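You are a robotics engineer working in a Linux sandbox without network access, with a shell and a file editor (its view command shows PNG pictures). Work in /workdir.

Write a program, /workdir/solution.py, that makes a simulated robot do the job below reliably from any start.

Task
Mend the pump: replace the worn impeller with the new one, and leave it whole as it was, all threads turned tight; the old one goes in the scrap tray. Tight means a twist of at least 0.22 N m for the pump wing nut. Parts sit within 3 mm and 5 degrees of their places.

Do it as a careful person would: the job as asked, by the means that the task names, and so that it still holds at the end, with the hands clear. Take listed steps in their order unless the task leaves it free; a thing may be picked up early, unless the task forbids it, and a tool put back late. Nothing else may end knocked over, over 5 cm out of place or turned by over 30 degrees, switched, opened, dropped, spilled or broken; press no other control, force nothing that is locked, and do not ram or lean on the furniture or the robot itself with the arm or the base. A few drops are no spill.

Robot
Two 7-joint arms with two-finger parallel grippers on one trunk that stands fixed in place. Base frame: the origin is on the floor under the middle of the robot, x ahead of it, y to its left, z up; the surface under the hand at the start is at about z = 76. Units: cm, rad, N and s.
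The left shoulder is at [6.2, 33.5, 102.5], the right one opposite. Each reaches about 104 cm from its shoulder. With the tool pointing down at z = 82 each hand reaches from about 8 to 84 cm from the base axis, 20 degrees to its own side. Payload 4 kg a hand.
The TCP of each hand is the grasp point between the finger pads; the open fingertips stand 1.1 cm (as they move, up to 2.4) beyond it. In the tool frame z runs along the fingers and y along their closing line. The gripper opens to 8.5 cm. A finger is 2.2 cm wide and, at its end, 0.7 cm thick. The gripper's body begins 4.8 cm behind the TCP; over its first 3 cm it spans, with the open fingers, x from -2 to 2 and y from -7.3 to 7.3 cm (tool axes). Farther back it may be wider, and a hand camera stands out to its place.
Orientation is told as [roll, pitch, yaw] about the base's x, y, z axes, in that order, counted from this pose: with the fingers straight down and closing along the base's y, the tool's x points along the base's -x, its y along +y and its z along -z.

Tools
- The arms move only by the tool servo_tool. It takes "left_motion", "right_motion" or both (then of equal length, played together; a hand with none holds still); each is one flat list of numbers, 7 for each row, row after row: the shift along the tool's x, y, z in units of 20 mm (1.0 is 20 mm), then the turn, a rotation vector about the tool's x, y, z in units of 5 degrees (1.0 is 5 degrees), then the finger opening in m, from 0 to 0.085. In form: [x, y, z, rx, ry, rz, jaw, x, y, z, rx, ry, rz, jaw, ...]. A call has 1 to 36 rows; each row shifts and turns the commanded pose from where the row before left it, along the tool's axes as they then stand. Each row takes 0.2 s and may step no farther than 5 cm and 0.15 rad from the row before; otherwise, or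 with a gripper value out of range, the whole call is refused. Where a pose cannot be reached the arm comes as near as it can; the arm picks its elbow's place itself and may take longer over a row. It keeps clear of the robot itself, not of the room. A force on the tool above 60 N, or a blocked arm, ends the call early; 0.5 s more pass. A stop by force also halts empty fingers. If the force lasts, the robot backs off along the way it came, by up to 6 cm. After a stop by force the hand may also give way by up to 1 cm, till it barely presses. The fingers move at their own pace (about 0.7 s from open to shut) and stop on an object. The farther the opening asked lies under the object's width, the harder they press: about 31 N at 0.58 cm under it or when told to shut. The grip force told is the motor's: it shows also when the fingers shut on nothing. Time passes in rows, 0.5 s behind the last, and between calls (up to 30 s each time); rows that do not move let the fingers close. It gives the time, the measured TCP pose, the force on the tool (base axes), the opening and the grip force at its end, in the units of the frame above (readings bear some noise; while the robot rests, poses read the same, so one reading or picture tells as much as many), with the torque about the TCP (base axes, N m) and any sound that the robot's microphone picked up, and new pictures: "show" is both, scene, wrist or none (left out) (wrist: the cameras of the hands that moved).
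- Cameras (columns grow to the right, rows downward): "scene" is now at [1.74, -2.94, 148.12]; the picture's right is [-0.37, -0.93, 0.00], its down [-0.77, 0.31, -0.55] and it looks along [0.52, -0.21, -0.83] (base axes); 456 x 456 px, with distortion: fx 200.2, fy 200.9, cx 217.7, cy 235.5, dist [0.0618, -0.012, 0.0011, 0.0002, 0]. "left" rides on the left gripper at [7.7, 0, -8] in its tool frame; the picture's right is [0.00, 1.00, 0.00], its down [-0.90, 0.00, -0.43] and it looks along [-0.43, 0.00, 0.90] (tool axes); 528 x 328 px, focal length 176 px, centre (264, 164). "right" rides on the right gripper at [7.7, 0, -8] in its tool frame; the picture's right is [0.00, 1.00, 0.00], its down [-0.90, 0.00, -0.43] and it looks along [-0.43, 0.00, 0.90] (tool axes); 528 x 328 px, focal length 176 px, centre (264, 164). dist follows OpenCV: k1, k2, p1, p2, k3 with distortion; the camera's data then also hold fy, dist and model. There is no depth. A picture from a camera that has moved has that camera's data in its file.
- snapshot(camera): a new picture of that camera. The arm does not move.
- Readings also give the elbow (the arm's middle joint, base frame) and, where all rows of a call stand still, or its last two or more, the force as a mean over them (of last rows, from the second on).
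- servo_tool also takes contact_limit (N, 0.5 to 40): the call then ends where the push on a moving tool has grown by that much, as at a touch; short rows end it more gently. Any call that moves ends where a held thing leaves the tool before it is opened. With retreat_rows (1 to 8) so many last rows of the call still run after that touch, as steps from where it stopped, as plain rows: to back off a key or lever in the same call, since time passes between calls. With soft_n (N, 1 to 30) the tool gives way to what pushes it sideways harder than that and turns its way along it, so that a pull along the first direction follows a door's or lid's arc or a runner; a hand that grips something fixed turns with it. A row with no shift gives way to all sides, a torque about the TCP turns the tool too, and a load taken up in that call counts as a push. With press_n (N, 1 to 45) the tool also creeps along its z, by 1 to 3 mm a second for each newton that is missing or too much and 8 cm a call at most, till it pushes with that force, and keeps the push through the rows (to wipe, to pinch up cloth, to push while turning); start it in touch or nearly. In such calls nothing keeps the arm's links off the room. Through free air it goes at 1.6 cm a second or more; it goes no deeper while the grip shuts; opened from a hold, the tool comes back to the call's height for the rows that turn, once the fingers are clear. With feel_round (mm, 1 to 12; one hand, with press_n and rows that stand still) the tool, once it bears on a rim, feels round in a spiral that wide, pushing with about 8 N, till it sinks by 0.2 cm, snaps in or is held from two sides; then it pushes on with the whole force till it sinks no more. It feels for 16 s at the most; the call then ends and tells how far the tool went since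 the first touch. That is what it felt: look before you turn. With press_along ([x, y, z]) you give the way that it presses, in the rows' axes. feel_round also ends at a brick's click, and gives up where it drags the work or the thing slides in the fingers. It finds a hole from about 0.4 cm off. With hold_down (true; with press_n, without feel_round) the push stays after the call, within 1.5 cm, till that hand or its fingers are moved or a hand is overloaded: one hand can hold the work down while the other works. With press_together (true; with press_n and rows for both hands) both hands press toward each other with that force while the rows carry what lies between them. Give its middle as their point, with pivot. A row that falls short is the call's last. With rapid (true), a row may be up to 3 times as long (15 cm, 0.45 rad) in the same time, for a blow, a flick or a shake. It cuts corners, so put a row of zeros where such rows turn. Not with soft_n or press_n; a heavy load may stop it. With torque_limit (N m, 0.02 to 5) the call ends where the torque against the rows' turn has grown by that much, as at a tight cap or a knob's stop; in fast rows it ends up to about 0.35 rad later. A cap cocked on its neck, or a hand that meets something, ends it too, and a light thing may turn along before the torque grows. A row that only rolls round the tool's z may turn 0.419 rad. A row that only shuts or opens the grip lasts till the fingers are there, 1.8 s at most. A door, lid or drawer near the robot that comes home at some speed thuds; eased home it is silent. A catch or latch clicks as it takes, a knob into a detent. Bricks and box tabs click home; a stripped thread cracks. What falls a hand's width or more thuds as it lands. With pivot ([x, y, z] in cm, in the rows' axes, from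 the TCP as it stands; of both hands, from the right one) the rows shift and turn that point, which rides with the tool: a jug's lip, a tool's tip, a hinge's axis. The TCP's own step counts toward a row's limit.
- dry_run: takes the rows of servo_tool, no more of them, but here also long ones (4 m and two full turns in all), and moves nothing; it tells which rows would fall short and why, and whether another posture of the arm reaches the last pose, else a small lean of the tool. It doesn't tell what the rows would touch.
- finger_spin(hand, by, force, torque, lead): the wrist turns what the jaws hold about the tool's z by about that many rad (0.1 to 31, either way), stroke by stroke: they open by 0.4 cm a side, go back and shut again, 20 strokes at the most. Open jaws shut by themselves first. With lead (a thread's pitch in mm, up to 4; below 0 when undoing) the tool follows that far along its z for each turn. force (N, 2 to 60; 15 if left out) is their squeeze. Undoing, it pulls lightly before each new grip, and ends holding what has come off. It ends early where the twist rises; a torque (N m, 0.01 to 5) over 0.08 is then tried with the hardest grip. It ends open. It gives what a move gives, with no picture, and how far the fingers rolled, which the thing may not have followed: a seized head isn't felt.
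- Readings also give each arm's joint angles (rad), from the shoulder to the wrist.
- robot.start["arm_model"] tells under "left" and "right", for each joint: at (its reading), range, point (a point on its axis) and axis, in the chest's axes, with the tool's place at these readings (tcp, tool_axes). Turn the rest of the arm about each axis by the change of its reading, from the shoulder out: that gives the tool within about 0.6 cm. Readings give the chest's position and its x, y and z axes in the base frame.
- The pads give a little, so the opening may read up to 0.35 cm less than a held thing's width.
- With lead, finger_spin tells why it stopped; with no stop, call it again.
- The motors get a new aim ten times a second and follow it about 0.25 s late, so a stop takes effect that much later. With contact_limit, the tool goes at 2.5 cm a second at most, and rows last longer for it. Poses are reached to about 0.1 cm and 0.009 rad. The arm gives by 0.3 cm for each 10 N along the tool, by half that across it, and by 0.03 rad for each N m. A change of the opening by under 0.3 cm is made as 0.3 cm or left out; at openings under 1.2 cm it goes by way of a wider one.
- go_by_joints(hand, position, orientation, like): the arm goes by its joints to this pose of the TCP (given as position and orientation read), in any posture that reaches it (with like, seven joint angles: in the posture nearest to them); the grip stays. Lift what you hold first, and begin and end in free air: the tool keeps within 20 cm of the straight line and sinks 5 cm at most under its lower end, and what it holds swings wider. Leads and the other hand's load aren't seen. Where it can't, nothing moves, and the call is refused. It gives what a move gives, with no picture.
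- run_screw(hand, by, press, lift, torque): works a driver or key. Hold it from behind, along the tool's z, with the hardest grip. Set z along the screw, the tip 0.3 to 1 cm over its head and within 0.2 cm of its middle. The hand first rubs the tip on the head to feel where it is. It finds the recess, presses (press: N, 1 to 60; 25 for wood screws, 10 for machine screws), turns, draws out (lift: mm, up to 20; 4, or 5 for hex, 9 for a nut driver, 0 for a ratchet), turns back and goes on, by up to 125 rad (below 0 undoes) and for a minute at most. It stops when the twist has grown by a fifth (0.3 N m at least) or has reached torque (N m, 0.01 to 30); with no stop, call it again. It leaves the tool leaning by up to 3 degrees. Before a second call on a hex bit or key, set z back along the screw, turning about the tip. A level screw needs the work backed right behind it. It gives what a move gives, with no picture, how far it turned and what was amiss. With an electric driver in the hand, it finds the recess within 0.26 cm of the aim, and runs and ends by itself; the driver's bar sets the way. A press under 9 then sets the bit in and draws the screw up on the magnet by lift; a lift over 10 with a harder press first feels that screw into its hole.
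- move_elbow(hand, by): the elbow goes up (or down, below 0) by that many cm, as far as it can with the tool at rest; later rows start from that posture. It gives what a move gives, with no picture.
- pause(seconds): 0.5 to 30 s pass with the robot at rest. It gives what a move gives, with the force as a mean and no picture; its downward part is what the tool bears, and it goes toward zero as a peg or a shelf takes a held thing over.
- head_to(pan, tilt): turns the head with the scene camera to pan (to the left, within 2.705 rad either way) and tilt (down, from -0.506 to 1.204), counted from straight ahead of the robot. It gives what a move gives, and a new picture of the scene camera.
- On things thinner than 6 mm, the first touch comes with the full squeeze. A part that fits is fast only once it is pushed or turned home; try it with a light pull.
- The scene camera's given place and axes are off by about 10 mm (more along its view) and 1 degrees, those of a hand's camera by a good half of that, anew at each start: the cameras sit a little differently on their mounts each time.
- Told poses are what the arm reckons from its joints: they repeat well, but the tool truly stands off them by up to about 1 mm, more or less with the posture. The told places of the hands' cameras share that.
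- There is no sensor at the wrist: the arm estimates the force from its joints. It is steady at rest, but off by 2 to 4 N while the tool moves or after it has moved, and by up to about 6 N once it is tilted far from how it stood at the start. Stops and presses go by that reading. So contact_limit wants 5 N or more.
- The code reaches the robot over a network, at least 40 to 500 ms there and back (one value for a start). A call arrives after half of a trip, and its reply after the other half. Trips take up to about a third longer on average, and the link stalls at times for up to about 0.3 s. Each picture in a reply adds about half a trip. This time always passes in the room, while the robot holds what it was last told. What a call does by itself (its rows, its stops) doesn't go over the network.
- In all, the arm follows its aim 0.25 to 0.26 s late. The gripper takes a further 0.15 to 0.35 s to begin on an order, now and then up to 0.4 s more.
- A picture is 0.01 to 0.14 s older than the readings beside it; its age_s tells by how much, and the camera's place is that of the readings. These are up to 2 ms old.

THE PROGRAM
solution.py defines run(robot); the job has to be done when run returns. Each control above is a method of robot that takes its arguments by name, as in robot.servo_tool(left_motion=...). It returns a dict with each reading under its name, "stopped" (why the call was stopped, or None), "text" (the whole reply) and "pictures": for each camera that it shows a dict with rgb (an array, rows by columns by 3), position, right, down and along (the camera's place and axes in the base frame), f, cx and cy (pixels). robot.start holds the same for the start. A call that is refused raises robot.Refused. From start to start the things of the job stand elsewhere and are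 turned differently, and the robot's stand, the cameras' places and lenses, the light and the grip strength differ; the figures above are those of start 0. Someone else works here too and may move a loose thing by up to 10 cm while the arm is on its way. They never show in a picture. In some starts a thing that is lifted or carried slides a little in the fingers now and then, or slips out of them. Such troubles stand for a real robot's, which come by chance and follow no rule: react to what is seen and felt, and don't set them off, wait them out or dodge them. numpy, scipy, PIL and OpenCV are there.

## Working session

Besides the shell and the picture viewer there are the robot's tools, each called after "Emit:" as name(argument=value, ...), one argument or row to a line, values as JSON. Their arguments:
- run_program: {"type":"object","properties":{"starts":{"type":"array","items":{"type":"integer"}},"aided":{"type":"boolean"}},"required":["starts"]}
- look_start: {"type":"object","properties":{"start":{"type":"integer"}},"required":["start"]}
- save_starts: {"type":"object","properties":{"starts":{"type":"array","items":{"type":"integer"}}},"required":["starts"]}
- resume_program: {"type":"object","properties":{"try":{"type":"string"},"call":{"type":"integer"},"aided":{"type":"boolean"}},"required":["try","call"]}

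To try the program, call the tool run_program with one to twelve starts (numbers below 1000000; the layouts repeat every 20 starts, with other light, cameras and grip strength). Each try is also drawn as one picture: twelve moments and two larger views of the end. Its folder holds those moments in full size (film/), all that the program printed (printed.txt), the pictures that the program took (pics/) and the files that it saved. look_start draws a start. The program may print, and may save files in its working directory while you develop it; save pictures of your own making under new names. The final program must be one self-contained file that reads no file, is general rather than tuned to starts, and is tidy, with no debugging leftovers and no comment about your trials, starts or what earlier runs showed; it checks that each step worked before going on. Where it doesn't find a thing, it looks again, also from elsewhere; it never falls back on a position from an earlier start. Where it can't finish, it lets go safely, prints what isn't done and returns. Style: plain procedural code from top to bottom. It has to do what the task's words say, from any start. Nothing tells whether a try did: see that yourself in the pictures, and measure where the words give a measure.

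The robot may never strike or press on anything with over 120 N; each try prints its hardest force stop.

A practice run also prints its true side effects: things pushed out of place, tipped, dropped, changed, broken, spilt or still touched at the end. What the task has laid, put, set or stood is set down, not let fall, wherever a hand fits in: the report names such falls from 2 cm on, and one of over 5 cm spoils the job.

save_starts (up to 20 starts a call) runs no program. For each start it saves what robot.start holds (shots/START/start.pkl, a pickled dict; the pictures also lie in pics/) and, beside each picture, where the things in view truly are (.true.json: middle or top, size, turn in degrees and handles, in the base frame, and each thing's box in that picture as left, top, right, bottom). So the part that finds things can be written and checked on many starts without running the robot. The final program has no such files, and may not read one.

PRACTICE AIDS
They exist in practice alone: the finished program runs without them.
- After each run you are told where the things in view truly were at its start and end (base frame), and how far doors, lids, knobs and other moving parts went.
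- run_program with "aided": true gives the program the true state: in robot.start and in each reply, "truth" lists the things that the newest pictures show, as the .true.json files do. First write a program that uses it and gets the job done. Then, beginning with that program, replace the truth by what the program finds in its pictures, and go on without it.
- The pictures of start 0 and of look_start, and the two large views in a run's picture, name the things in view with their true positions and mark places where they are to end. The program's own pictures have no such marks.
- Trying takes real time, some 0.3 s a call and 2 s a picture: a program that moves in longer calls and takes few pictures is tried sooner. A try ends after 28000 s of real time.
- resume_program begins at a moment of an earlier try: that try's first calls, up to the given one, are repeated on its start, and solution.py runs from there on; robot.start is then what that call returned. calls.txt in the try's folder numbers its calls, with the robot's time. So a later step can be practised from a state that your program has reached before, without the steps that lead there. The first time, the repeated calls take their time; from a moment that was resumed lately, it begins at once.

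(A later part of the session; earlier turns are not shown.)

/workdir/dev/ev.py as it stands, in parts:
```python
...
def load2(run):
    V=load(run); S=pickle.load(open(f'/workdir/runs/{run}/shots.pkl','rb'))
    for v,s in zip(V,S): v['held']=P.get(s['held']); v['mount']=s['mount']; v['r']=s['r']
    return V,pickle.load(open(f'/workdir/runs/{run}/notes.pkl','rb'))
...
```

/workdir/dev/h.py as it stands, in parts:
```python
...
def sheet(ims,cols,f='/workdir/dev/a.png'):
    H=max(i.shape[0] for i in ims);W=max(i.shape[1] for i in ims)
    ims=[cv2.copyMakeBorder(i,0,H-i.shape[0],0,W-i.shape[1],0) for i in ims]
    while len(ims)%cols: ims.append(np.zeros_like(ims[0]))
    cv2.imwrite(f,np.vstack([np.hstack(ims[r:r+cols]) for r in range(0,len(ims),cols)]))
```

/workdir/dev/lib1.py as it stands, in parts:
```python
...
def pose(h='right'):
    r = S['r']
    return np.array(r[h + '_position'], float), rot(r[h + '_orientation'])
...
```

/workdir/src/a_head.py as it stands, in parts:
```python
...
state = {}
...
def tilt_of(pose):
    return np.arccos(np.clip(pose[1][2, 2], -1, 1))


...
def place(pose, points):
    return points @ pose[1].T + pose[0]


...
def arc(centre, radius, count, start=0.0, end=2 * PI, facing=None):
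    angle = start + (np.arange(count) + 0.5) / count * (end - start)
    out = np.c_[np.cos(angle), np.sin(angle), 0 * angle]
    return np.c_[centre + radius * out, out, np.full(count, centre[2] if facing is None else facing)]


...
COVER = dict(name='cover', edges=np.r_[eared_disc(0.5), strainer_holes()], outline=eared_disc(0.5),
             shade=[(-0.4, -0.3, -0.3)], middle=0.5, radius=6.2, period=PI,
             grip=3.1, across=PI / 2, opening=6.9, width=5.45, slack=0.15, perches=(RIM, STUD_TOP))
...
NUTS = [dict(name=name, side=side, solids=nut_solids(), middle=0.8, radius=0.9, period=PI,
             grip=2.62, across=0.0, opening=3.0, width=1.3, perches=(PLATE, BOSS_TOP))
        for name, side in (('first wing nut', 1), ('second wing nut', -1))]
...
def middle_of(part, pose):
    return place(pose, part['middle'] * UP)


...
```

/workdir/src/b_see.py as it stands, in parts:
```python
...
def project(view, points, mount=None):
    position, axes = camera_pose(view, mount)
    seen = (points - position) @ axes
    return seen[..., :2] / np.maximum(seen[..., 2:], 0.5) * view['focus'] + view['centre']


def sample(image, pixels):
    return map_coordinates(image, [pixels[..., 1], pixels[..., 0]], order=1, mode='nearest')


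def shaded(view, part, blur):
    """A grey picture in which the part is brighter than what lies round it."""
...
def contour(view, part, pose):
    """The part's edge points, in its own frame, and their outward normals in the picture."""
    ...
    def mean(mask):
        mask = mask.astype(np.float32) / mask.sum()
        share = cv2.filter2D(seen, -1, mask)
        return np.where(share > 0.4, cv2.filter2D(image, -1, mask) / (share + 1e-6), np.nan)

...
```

View /workdir/dev/a.png

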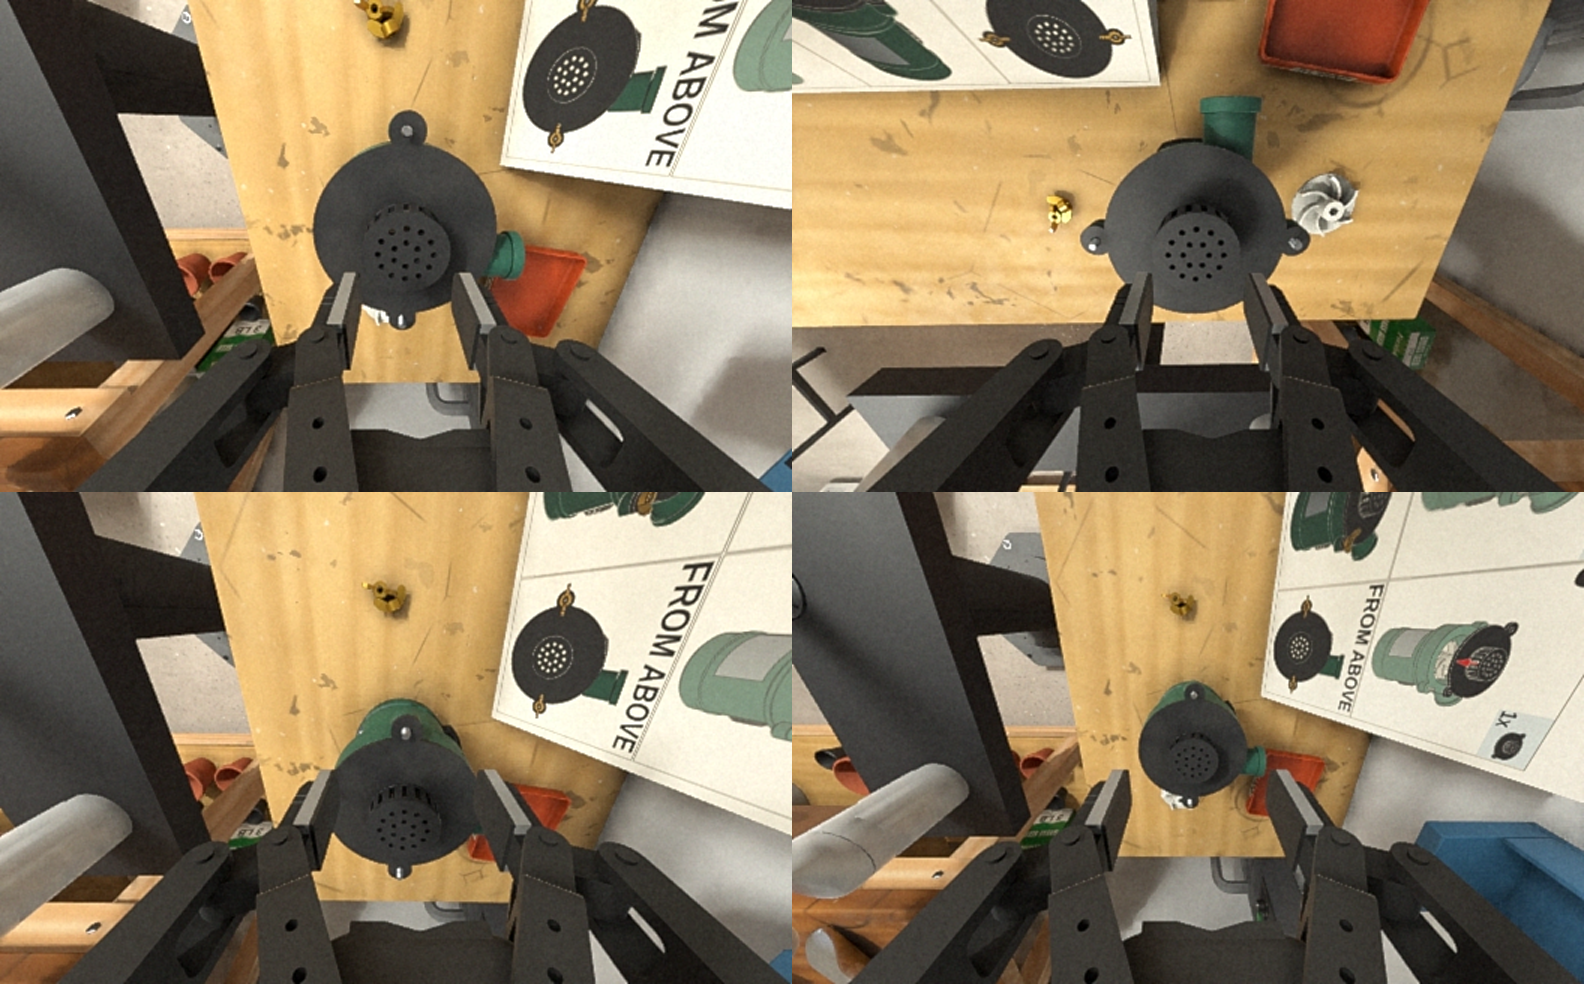

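```bash
cd /workdir && for s in 0 3 5 7 10 11 13 17; do echo "== $s"; grep -E ' pull|free after|start [0-9]|MISHAP' runs/017_start$s/log.txt | cut -c1-60 | head -32 | sed 's/^[0-9]* *//' | tr '\n' ';' | sed 's/pull //g'; echo; done; grep -E '^      c(3[0-9]|4[0-9]|5[0-9]) ' runs/017_start11/log.txt | cut -c1-150
```

```text
== 0
0.0 -3.2;0.0 -6.3;0.0 -6.6;0.19 -1.0;0.47 -1.4;free after 12;0.0 -4.6;0.0 -3.1;0.0 -5.3;0.17 -0.3;0.53 0.1;free after 12;start 0 0.03 [ 0.07 -0.    2.56];0.0 -1.0;start 0 -0.05 [ 0.04 -0.    2.53];0.01 -3.5;
== 3
0.01 -6.6;0.0 -7.1;0.0 -8.0;0.14 -1.6;0.42 -1.8;free after 12;0.0 -3.3;0.0 -9.5;0.02 -7.5;0.16 -1.8;0.49 -2.2;free after 12;start 0 -0.0 [0.02 0.   2.59];0.0 -3.4;start 0 0.04 [0.1  0.   2.59];0.0 -3.2;
== 5
-0.02 -5.0;0.0 -4.0;0.0 -2.9;0.14 0.0;0.46 0.6;free after 12;0.01 -4.9;0.0 -3.5;0.0 -2.1;0.1 0.3;0.38 0.4;free after 12;MISHAP put_on_cover the cover is not where it was seen [;start 0 -0.05 [-0.02 -0.    2.61];0.0 -2.1;start 0 -0.01 [ 0.06 -0.    2.64];0.01 -4.1;
== 7
0.0 -2.9;0.0 -3.0;0.0 -1.9;0.1 0.6;0.43 -0.1;free after 12;MISHAP take_off_nut stopped in row 16 (right hand): the ;-0.01 -2.8;0.0 -5.7;0.0 -2.1;0.2 0.9;0.5 0.5;free after 12;start 0 -0.25 [ 0.08 -0.    2.58];0.0 -2.6;start 0 0.24 [ 0.16 -0.    2.63];0.19 0.8;0.46 0.0;start 1 0.22 [ 0.18 -0.    2.63];0.0 -1.5;
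== 10
0.0 -3.7;0.0 -5.2;0.0 -2.7;0.18 -2.1;0.42 -2.4;free after 12;MISHAP take_off_nut stopped in row 24 (right hand): the ;0.0 -5.0;0.05 -4.5;0.0 -4.9;0.08 -0.4;MISHAP take_off_nut stopped in row 5 (right hand): the h;MISHAP take_off_nut the second wing nut is not where it ;MISHAP take_off_nut the second wing nut is not where it ;MISHAP take_off_nut the second wing nut is not where it ;MISHAP take_off_nut the second wing nut is not where it ;MISHAP take_off_nut the second wing nut is not where it ;MISHAP take_off_nut the second wing nut is not where it ;MISHAP take_off_nut the second wing nut is not where it ;MISHAP take_off_nut the second wing nut is not where it ;MISHAP take_off_nut the second wing nut is not where it ;
== 11
0.0 -6.4;0.01 -6.1;0.01 -3.2;0.1 -1.3;MISHAP take_off_nut stopped in row 5 (right hand): the h;MISHAP take_off_nut the first wing nut is not where it w;MISHAP take_off_nut the first wing nut is not where it w;MISHAP take_off_nut the first wing nut is not where it w;MISHAP take_off_nut the first wing nut is not where it w;MISHAP take_off_nut the first wing nut is not where it w;MISHAP take_off_nut the first wing nut is not where it w;MISHAP take_off_nut the first wing nut is not where it w;MISHAP take_off_nut the first wing nut is not where it w;MISHAP take_off_nut the first wing nut is not where it w;
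== 13
0.0 -7.1;0.0 -6.1;0.0 -6.1;0.09 -0.9;0.25 -1.0;0.54 -1.5;free after 13;0.0 -5.0;0.0 -3.5;0.0 -4.2;0.13 -0.4;0.37 -0.6;free after 12;MISHAP put_on_cover stopped in row 5 (right hand): the h;MISHAP put_on_cover the cover is not where it was seen [;start 0 0.07 [ 0.05 -0.01  2.59];0.0 1.0;start 0 -0.02 [-0.07 -0.    2.56];0.0 -2.3;
== 17
0.01 -3.7;0.01 -5.2;0.0 -4.1;0.16 0.3;0.44 -0.7;free after 12;MISHAP take_off_nut stopped in row 6 (right hand): the h;0.01 -2.2;0.0 -2.1;0.0 -3.9;0.13 0.8;0.39 0.2;free after 12;MISHAP put_on_cover stopped in row 7 (right hand): the h;start 0 0.02 [ 0.13 -0.    2.55];0.01 -4.8;start 0 0.03 [ 0.09 -0.    2.56];0.0 -4.5;
      c30 t75 [53.01, -24.26, 92.91] [0.003, 0.005, 1.943] F[ 1 -1  0] T0.0 w4.4 q[ 0.8  1.  -0.9]  
      c31 t79 [52.98, -24.27, 92.75] [0.005, -0.002, -1.194] F[0 3 0] T-0.16 w1.28 q[-0.5 -1.4  1. ]  
      c32 t83 [53.02, -24.36, 92.73] [-0.001, 0.001, 1.939] F[ 0 -2  0] T-0.06 w4.4 q[ 0.8  1.  -0.9]  
      c33 t87 [53.0, -24.31, 92.87] [0.002, -0.002, -1.19] F[0 0 0] T-0.03 w1.28 q[-0.5 -1.4  1. ]  
      c34 t91 [52.93, -24.2, 92.85] [0.0, -0.002, 1.944] F[ 2 -1 -1] T-0.04 w4.4 q[ 0.8  1.  -0.9]  
      c35 t95 [52.94, -24.22, 92.95] [0.005, 0.002, -1.189] F[-1  3  0] T-0.03 w1.28 q[-0.5 -1.4  1. ]  
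      c36 t99 [53.02, -24.38, 92.91] [0.002, 0.002, 1.939] F[0 0 1] T-0.04 w4.4 q[ 0.8  1.  -0.9]  
      c37 t103 [52.94, -24.23, 92.97] [0.005, 0.002, -1.19] F[-1  3 -1] T-0.03 w1.28 q[-0.5 -1.4  1. ]  
      c38 t108 [52.99, -24.35, 92.89] [-0.002, -0.002, 1.943] F[ 0 -1  0] T0.05 w4.4 q[ 0.8  1.  -0.9]  
      c39 t111 [52.95, -24.24, 93.06] [0.004, -0.002, -1.188] F[1 2 1] T-0.13 w1.28 q[-0.5 -1.4  1. ]  
      c40 t115 [52.94, -24.22, 93.05] [-0.002, -0.002, 1.941] F[ 1 -1 -1] T-0.07 w4.4 q[ 0.8  1.  -0.9]  
      c41 t119 [52.89, -24.14, 92.98] [0.0, 0.002, -1.196] F[0 2 0] T-0.13 w1.28 q[-0.5 -1.4  1. ]  
      c42 t123 [53.0, -24.43, 93.03] [0.0, 0.002, 1.942] F[1 0 0] T-0.1 w4.4 q[ 0.8  1.  -0.9]  
      c43 t127 [52.97, -24.28, 92.99] [0.0, 0.003, -1.188] F[-3  4 -1] T-0.18 w1.28 q[-0.5 -1.4  1. ]  
      c44 t133 [53.04, -24.37, 93.03] [0.002, 0.0, 1.946] F[ 0  0 -1] T-0.1 w4.4 q[ 0.8  1.  -0.9]  
      c45 t137 [52.96, -24.24, 93.1] [0.0, 0.004, -1.195] F[-2  3  0] T-0.18 w1.28 q[-0.5 -1.4  1. ]  
      c46 t138 [52.97, -24.25, 93.1] [-0.002, 0.005, -1.195] F[ 0  4 -6] T-0.15 w1.28 q[-0.5 -1.4  1. ]  
      c47 t143 [52.99, -24.32, 93.44] [0.0, 0.0, 1.939] F[ 0  0 -1] T-0.02 w4.4 q[ 0.8  1.  -0.9]  
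      c48 t147 [52.96, -24.24, 93.02] [0.0, 0.003, -1.19] F[-2  2  0] T-0.09 w1.28 q[-0.5 -1.4  1. ]  
      c49 t148 [52.97, -24.25, 93.03] [-0.002, 0.005, -1.188] F[-2  3 -6] T-0.07 w1.28 q[-0.5 -1.4  1. ]  
      c50 t153 [53.02, -24.35, 93.34] [0.002, -0.002, 1.943] F[ 2 -1  0] T-0.09 w4.4 q[ 0.8  1.  -0.9]  
      c51 t157 [52.96, -24.29, 93.17] [0.005, -0.003, -1.19] F[0 3 0] T0.03 w1.28 q[-0.5 -1.4  1. ]  
      c52 t158 [52.97, -24.29, 93.18] [0.004, -0.001, -1.19] F[ 1  4 -3] T0.03 w1.28 q[-0.5 -1.4  1. ]  
      c53 t162 [52.93, -24.21, 93.43] [0.0, 0.003, 1.939] F[ 1 -1  0] T-0.05 w4.4 q[ 0.8  1.  -0.9]  
      c54 t166 [53.12, -24.52, 93.34] [0.007, -0.002, -1.194] F[ 2 -1  2] T-0.19 w1.28 q[-0.5 -1.4  1. ]  
      c55 t168 [52.99, -24.37, 93.44] [0.0, 0.0, -1.199] F[ 1 -1 -1] T-0.07 w1.28 q[-0.5 -1.4  1. ]  
      c56 t172 [53.01, -24.3, 93.44] [-0.002, 0.002, 1.941] F[ 0 -1  0] T-0.1 w4.4 q[ 0.8  1.  -0.9]  
      c57 t175 [52.98, -24.38, 93.18] [0.004, -0.004, 2.529] F[ 2 -2  1] T-0.06 w0.0 q[ 0.5  0.5 -0.5] stopped in row 5 (right hand): the held thing l
      c58 t176 [52.96, -24.4, 93.19] [0.004, -0.005, 2.529] F[ 2 -1  0] T-0.12 w4.44 q[ 0.5  0.6 -0.5]  
      c59 t177 [53.03, -24.46, 99.2] [0.004, -0.004, 2.529] F[ 1 -1 -2] T-0.05 w4.44 q[ 0.5  0.6 -0.6]  
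```

```bash
cd /workdir
cat > /tmp/v.py <<'E'
exec(open('dev/ev.py').read().split("if __name__")[0])
ims=[];rows=[]
for run in ['015_start0','016_start0']+['017_start%d'%k for k in (0,3,5,7,10,11,13,17)]:
    V,N=load2(run)
    for n in N:
        if n['tag']!='spot' or 'nut' not in n['part'] or n['quality']<0.3: continue
        v=V[n['shot']]; state['mount']=v['mount']; nut=NUTS[0]; pose=n['pose']
        ts=[t for t in v['truth'] if 'nut' in t['name'] and 'centre' in t]
        d=min([np.linalg.norm(middle_of(nut,pose)-t['centre']) for t in ts] or [99])
        t=min(ts,key=lambda t:np.linalg.norm(middle_of(nut,pose)-t['centre'])) if ts else {}
        img=shaded(v,nut,0.6)
        pts=np.concatenate([0.5*(s+s.mean(0)) for s in nut['solids']])
        ins=sample(img,project(v,place(pose,pts)))
        ring=arc(middle_of(nut,pose),2.8,24)[:,:3]; r=sample(img,project(v,ring))
        rgb=np.array([sample(v['rgb'][...,k],project(v,ring)) for k in range(3)])
        paper=np.mean((rgb[2]>0.75*rgb[0])&(rgb[1]>130))
        rows.append((d>0.8,run,n['shot'],round(d,2),round(n['quality'],2),round(np.degrees(tilt_of(pose))),t.get('tilt'),round(pose[0][2]),np.percentile(ins,[20,50]).round(),np.percentile(r,[50,80]).round(),round(paper,2)))
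for r in sorted(rows,key=lambda r:r[0]): print(*r)
E
python3 /tmp/v.py
```

```text
False 015_start0 1 0.13 0.88 0 0 76 [75. 79.] [42. 44.] 0.0
False 015_start0 2 0.12 0.68 0 0 76 [77. 89.] [38. 39.] 0.0
False 015_start0 5 0.11 0.67 90 118 77 [88. 93.] [40. 42.] 0.0
False 015_start0 6 0.09 0.75 118 118 77 [89. 92.] [33. 35.] 0.0
False 015_start0 7 0.19 0.81 118 118 77 [84. 93.] [41. 43.] 0.0
False 015_start0 8 0.09 0.72 90 118 77 [83. 95.] [40. 42.] 0.0
False 015_start0 9 0.11 0.74 118 118 77 [88. 92.] [31. 34.] 0.0
False 015_start0 10 0.08 0.74 118 118 77 [86. 93.] [41. 42.] 0.0
False 015_start0 11 0.13 0.72 118 118 77 [88. 94.] [34. 36.] 0.0
False 015_start0 12 0.1 0.74 118 118 77 [86. 93.] [40. 42.] 0.0
False 015_start0 13 0.13 0.75 90 118 77 [84. 95.] [40. 42.] 0.0
False 015_start0 14 0.13 0.71 118 118 77 [88. 91.] [31. 34.] 0.0
False 015_start0 15 0.19 0.71 118 118 77 [80. 93.] [40. 42.] 0.0
False 015_start0 16 0.09 0.77 118 118 77 [89. 93.] [37. 38.] 0.0
False 015_start0 17 0.17 0.85 118 118 77 [75. 90.] [40. 41.] 0.0
False 016_start0 1 0.12 0.98 0 0 76 [74. 78.] [41. 43.] 0.0
False 016_start0 2 0.11 0.7 0 0 76 [77. 89.] [38. 40.] 0.0
False 016_start0 5 0.15 0.85 118 118 77 [86. 92.] [42. 43.] 0.0
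False 016_start0 6 0.05 0.77 118 118 77 [69. 93.] [41. 42.] 0.0
False 016_start0 7 0.08 0.71 118 118 77 [83. 90.] [40. 41.] 0.0
False 016_start0 8 0.05 0.69 118 118 77 [87. 91.] [37. 38.] 0.0
False 016_start0 9 0.1 1.0 0 0 76 [66. 75.] [40. 43.] 0.0
False 016_start0 10 0.11 0.92 0 0 76 [83. 92.] [41. 43.] 0.0
False 016_start0 13 0.12 0.8 0 0 76 [75. 79.] [42. 43.] 0.0
False 016_start0 14 0.11 0.92 0 0 76 [84. 91.] [41. 42.] 0.0
False 016_start0 17 0.09 0.82 118 90 77 [76. 86.] [41. 43.] 0.08
False 016_start0 18 0.2 0.66 118 90 77 [88. 94.] [41. 43.] 0.0
False 016_start0 19 0.14 0.9 0 0 76 [63. 75.] [40. 42.] 0.0
False 016_start0 20 0.15 0.8 0 0 76 [83. 94.] [40. 43.] 0.0
False 016_start0 22 0.2 0.79 118 118 77 [77. 84.] [41. 43.] 0.0
False 016_start0 23 0.09 0.7 118 118 77 [89. 92.] [34. 35.] 0.0
False 016_start0 24 0.06 0.78 118 118 77 [83. 91.] [40. 41.] 0.0
False 016_start0 25 0.08 0.77 118 118 77 [85. 92.] [38. 39.] 0.0
False 016_start0 26 0.12 0.71 118 90 77 [74. 85.] [40. 41.] 0.0
False 016_start0 27 0.47 0.75 180 90 78 [83. 92.] [38. 39.] 0.0
False 016_start0 28 0.12 0.85 0 0 76 [64. 77.] [40. 41.] 0.0
False 016_start0 29 0.13 0.8 0 0 76 [86. 94.] [41. 42.] 0.0
False 016_start0 32 0.15 0.68 118 118 77 [41. 75.] [38. 40.] 0.0
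False 016_start0 33 0.05 0.83 118 118 77 [92. 95.] [43. 44.] 0.0
False 016_start0 34 0.19 0.93 118 90 77 [84. 87.] [39. 41.] 0.0
False 016_start0 35 0.15 0.4 118 90 77 [81. 98.] [42. 46.] 0.0
False 017_start0 35 0.12 0.96 0 0 76 [73. 78.] [40. 42.] 0.0
False 017_start0 36 0.11 0.7 0 0 76 [75. 91.] [37. 40.] 0.0
False 017_start0 43 0.14 0.98 0 0 76 [73. 78.] [40. 41.] 0.0
False 017_start0 44 0.11 0.66 0 0 76 [77. 87.] [37. 38.] 0.0
False 017_start3 34 0.12 1.0 0 0 76 [85. 90.] [47. 49.] 0.0
False 017_start3 35 0.1 0.76 0 0 76 [84. 96.] [43. 45.] 0.0
False 017_start3 42 0.12 0.84 0 0 76 [81. 87.] [47. 49.] 0.0
False 017_start3 43 0.11 0.8 0 0 76 [82. 95.] [44. 45.] 0.0
False 017_start5 36 0.2 0.89 0 0 76 [78. 81.] [43. 46.] 0.0
False 017_start5 37 0.2 0.68 0 0 76 [79. 89.] [40. 42.] 0.0
False 017_start5 44 0.23 0.8 0 0 76 [74. 81.] [42. 44.] 0.0
False 017_start5 45 0.18 0.52 0 0 76 [77. 91.] [42. 44.] 0.0
False 017_start7 12 0.14 0.88 0 0 76 [84. 89.] [49. 51.] 0.0
False 017_start7 13 0.11 0.78 0 0 76 [86. 96.] [46. 49.] 0.0
False 017_start7 44 0.2 1.0 0 0 76 [83. 87.] [48. 50.] 0.0
False 017_start7 45 0.13 0.75 0 0 76 [82. 94.] [46. 48.] 0.0
False 017_start7 52 0.19 0.75 0 0 76 [80. 91.] [48. 49.] 0.0
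False 017_start7 53 0.13 0.67 0 0 76 [86. 93.] [48. 49.] 0.0
False 017_start10 12 0.13 0.91 0 0 76 [80. 85.] [46. 49.] 0.0
False 017_start10 13 0.15 0.83 0 0 76 [79. 88.] [43. 46.] 0.0
False 017_start11 12 0.11 0.72 0 0 90 [71. 83.] [ 1. 27.] 0.0
False 017_start11 13 0.39 0.63 180 0 92 [63. 85.] [ 2. 26.] 0.0
False 017_start11 16 0.11 0.67 0 0 90 [71. 79.] [ 0. 29.] 0.0
False 017_start11 17 0.18 0.57 0 0 90 [72. 81.] [ 4. 27.] 0.0
False 017_start11 22 0.11 0.65 0 0 90 [70. 85.] [-0. 29.] 0.0
False 017_start11 23 0.42 0.62 180 0 92 [72. 84.] [-0. 29.] 0.0
False 017_start11 25 0.15 0.71 1 0 90 [78. 84.] [1. 4.] 0.0
False 017_start11 26 0.06 0.63 1 0 90 [72. 82.] [ 2. 27.] 0.0
False 017_start11 28 0.1 0.6 0 0 90 [73. 84.] [ 0. 26.] 0.0
False 017_start11 29 0.14 0.6 0 0 90 [67. 81.] [ 4. 24.] 0.0
False 017_start11 34 0.11 0.56 0 0 90 [70. 83.] [ 1. 28.] 0.0
False 017_start11 35 0.14 0.58 0 0 90 [66. 77.] [ 2. 26.] 0.0
False 017_start11 40 0.1 0.69 0 0 90 [68. 78.] [ 1. 28.] 0.0
False 017_start11 41 0.14 0.6 0 0 90 [65. 75.] [ 3. 23.] 0.0
False 017_start13 46 0.19 0.93 0 0 76 [76. 83.] [46. 48.] 0.0
False 017_start13 47 0.2 0.7 0 0 76 [71. 87.] [42. 44.] 0.0
False 017_start13 54 0.16 0.88 0 0 76 [68. 80.] [44. 47.] 0.0
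False 017_start13 55 0.18 0.84 0 0 76 [75. 95.] [43. 45.] 0.0
False 017_start17 12 0.13 0.86 0 0 76 [72. 75.] [39. 41.] 0.0
False 017_start17 13 0.14 0.64 0 0 76 [73. 85.] [36. 37.] 0.0
False 017_start17 41 0.13 0.84 0 0 76 [70. 73.] [39. 41.] 0.0
False 017_start17 42 0.17 0.59 0 0 76 [74. 84.] [37. 38.] 0.0
False 017_start17 49 0.11 0.98 0 0 76 [71. 76.] [39. 40.] 0.0
False 017_start17 50 0.18 0.62 0 0 76 [73. 90.] [36. 38.] 0.0
True 017_start10 17 19.5 0.62 118 90 91 [35. 39.] [10. 16.] 0.21
True 017_start10 20 19.46 0.51 0 90 90 [36. 41.] [12. 18.] 0.21
True 017_start10 23 23.07 0.48 118 90 91 [36. 41.] [10. 12.] 0.33
True 017_start10 23 20.72 0.55 118 90 93 [31. 38.] [12. 16.] 0.21
True 017_start10 26 24.46 0.5 118 90 91 [43. 45.] [11. 31.] 0.12
True 017_start10 26 24.76 0.48 0 90 92 [40. 45.] [11. 14.] 0.25
True 017_start10 28 18.79 0.7 180 90 78 [14. 28.] [8. 9.] 0.62
True 017_start10 30 24.49 0.5 118 90 91 [42. 46.] [12. 28.] 0.12
True 017_start10 30 24.95 0.52 0 90 92 [44. 46.] [11. 13.] 0.25
True 017_start10 31 25.48 0.37 0 90 92 [43. 46.] [15. 45.] 0.04
True 017_start10 33 19.27 0.6 118 90 91 [34. 38.] [11. 15.] 0.21
True 017_start10 36 24.41 0.55 118 90 91 [41. 45.] [11. 30.] 0.12
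True 017_start10 39 24.5 0.5 118 90 91 [43. 46.] [11. 33.] 0.17
True 017_start10 39 20.66 0.59 118 90 93 [38. 41.] [11. 15.] 0.21
True 017_start10 42 24.42 0.52 118 90 91 [42. 46.] [11. 31.] 0.12
True 017_start11 14 1.13 0.48 117 0 91 [60. 81.] [-1.  5.] 0.08
True 017_start11 19 7.41 0.68 118 0 91 [32. 34.] [ 5. 11.] 0.21
True 017_start11 24 1.46 0.53 120 0 91 [50. 72.] [ 2. 11.] 0.17
True 017_start11 31 7.39 0.7 118 0 91 [31. 35.] [ 6. 13.] 0.21
True 017_start11 37 7.22 0.62 118 0 91 [31. 34.] [3. 8.] 0.21
```

```bash
cd /workdir && grep -v '^      c' runs/017_start13/log.txt | grep -A14 'MISHAP put_on_cover stopped' | cut -c1-150; grep -v '^      c' runs/017_start5/log.txt | grep -B4 -A6 'MISHAP' | cut -c1-150;  cat > /tmp/v.py <<'E'
exec(open('dev/ev.py').read().split("if __name__")[0])
V,N=load2('017_start13')
ims=[]
for n in N:
    if n['tag']=='spot' and n['part']=='cover' and 30<n['shot']<40:
        v=V[n['shot']]; state['mount']=v['mount']
        im=cv2.resize(v['rgb'].astype(np.uint8)[...,::-1],None,fx=1.2,fy=1.2)
        pts,_=contour(v,COVER,n['pose'])
        for q in project(v,place(n['pose'],pts)): cv2.circle(im,tuple(int(a*1.2) for a in q),1,(255,255,0),-1)
        cv2.putText(im,'%d q%.2f'%(n['shot'],n['quality']),(5,20),0,0.6,(0,0,255),2); ims.append(im)
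sheet(ims[:6],2)
E
python3 /tmp/v.py
```

```text
520 MISHAP put_on_cover stopped in row 5 (right hand): the held thing left the tool; the comma [49.96, 10.64, 83.12] 4.16
564    spot #29 cover [ 60.01 -55.87  75.99] -130.4 0.0 q0.20
571    spot #30 cover [ 71.71 -31.33  76.01] -15.5 0.0 q0.30
574    spot #31 cover [ 68.75 -65.43  76.  ] -158.7 0.0 q0.45
578    spot #32 cover [ 72.15 -31.39  76.  ] -23.5 0.0 q0.35
582    spot #33 cover [71.33  6.65 76.59] -45.8 1.6 q0.56
596 MISHAP put_on_cover the cover is not where it was seen [67.96, 3.64, 87.23] 7.07
611    spot #34 cover [ 59.82 -55.7   75.99] -132.8 0.0 q0.27
618    spot #35 cover [ 58.17 -50.13  76.  ] -48.6 0.0 q0.38
621    spot #36 cover [ 68.77 -64.32  76.  ] -171.3 0.0 q0.47
625    spot #37 cover [ 72.21 -31.43  76.  ] -22.6 0.0 q0.36
630    spot #38 cover [72.47  6.51 76.14] -45.1 3.1 q0.44
634    spot #39 cover [50.02 10.13 75.97] -86.3 0.0 q1.00
645    spot #40 cover [50.05 10.08 76.04] -86.2 0.0 q0.96
652    held #41 cover [50.01 10.13 80.06] -86.3 0.2 q0.94
508    spot #26 pump [ 52.97 -17.72  89.42] -90.0 0.0 q0.93
508    sits #26 new impeller [ 53.02 -17.74  87.5 ] -88.9 0.7 q0.89
520    spot #27 cover [50.45 10.85 75.92] -90.4 0.0 q0.99
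531    spot #28 cover [44.99 11.58 75.91] -7.2 0.0 q0.18
531 MISHAP put_on_cover the cover is not where it was seen [50.45, 10.85, 82.89] 6.93
548    spot #29 cover [43.52 12.61 75.95] -90.6 0.1 q0.92
560    spot #30 cover [43.6  12.61 76.  ] -90.4 0.1 q0.97
571    held #31 cover [43.56 12.59 80.04] -90.3 0.2 q0.90
576    spot #32 pump [ 52.96 -17.72  89.41] -89.7 0.0 q1.00
580    held #33 cover [ 52.97 -17.72  91.34] -89.7 0.1 q0.90
584 seat cover 0 0.03
```

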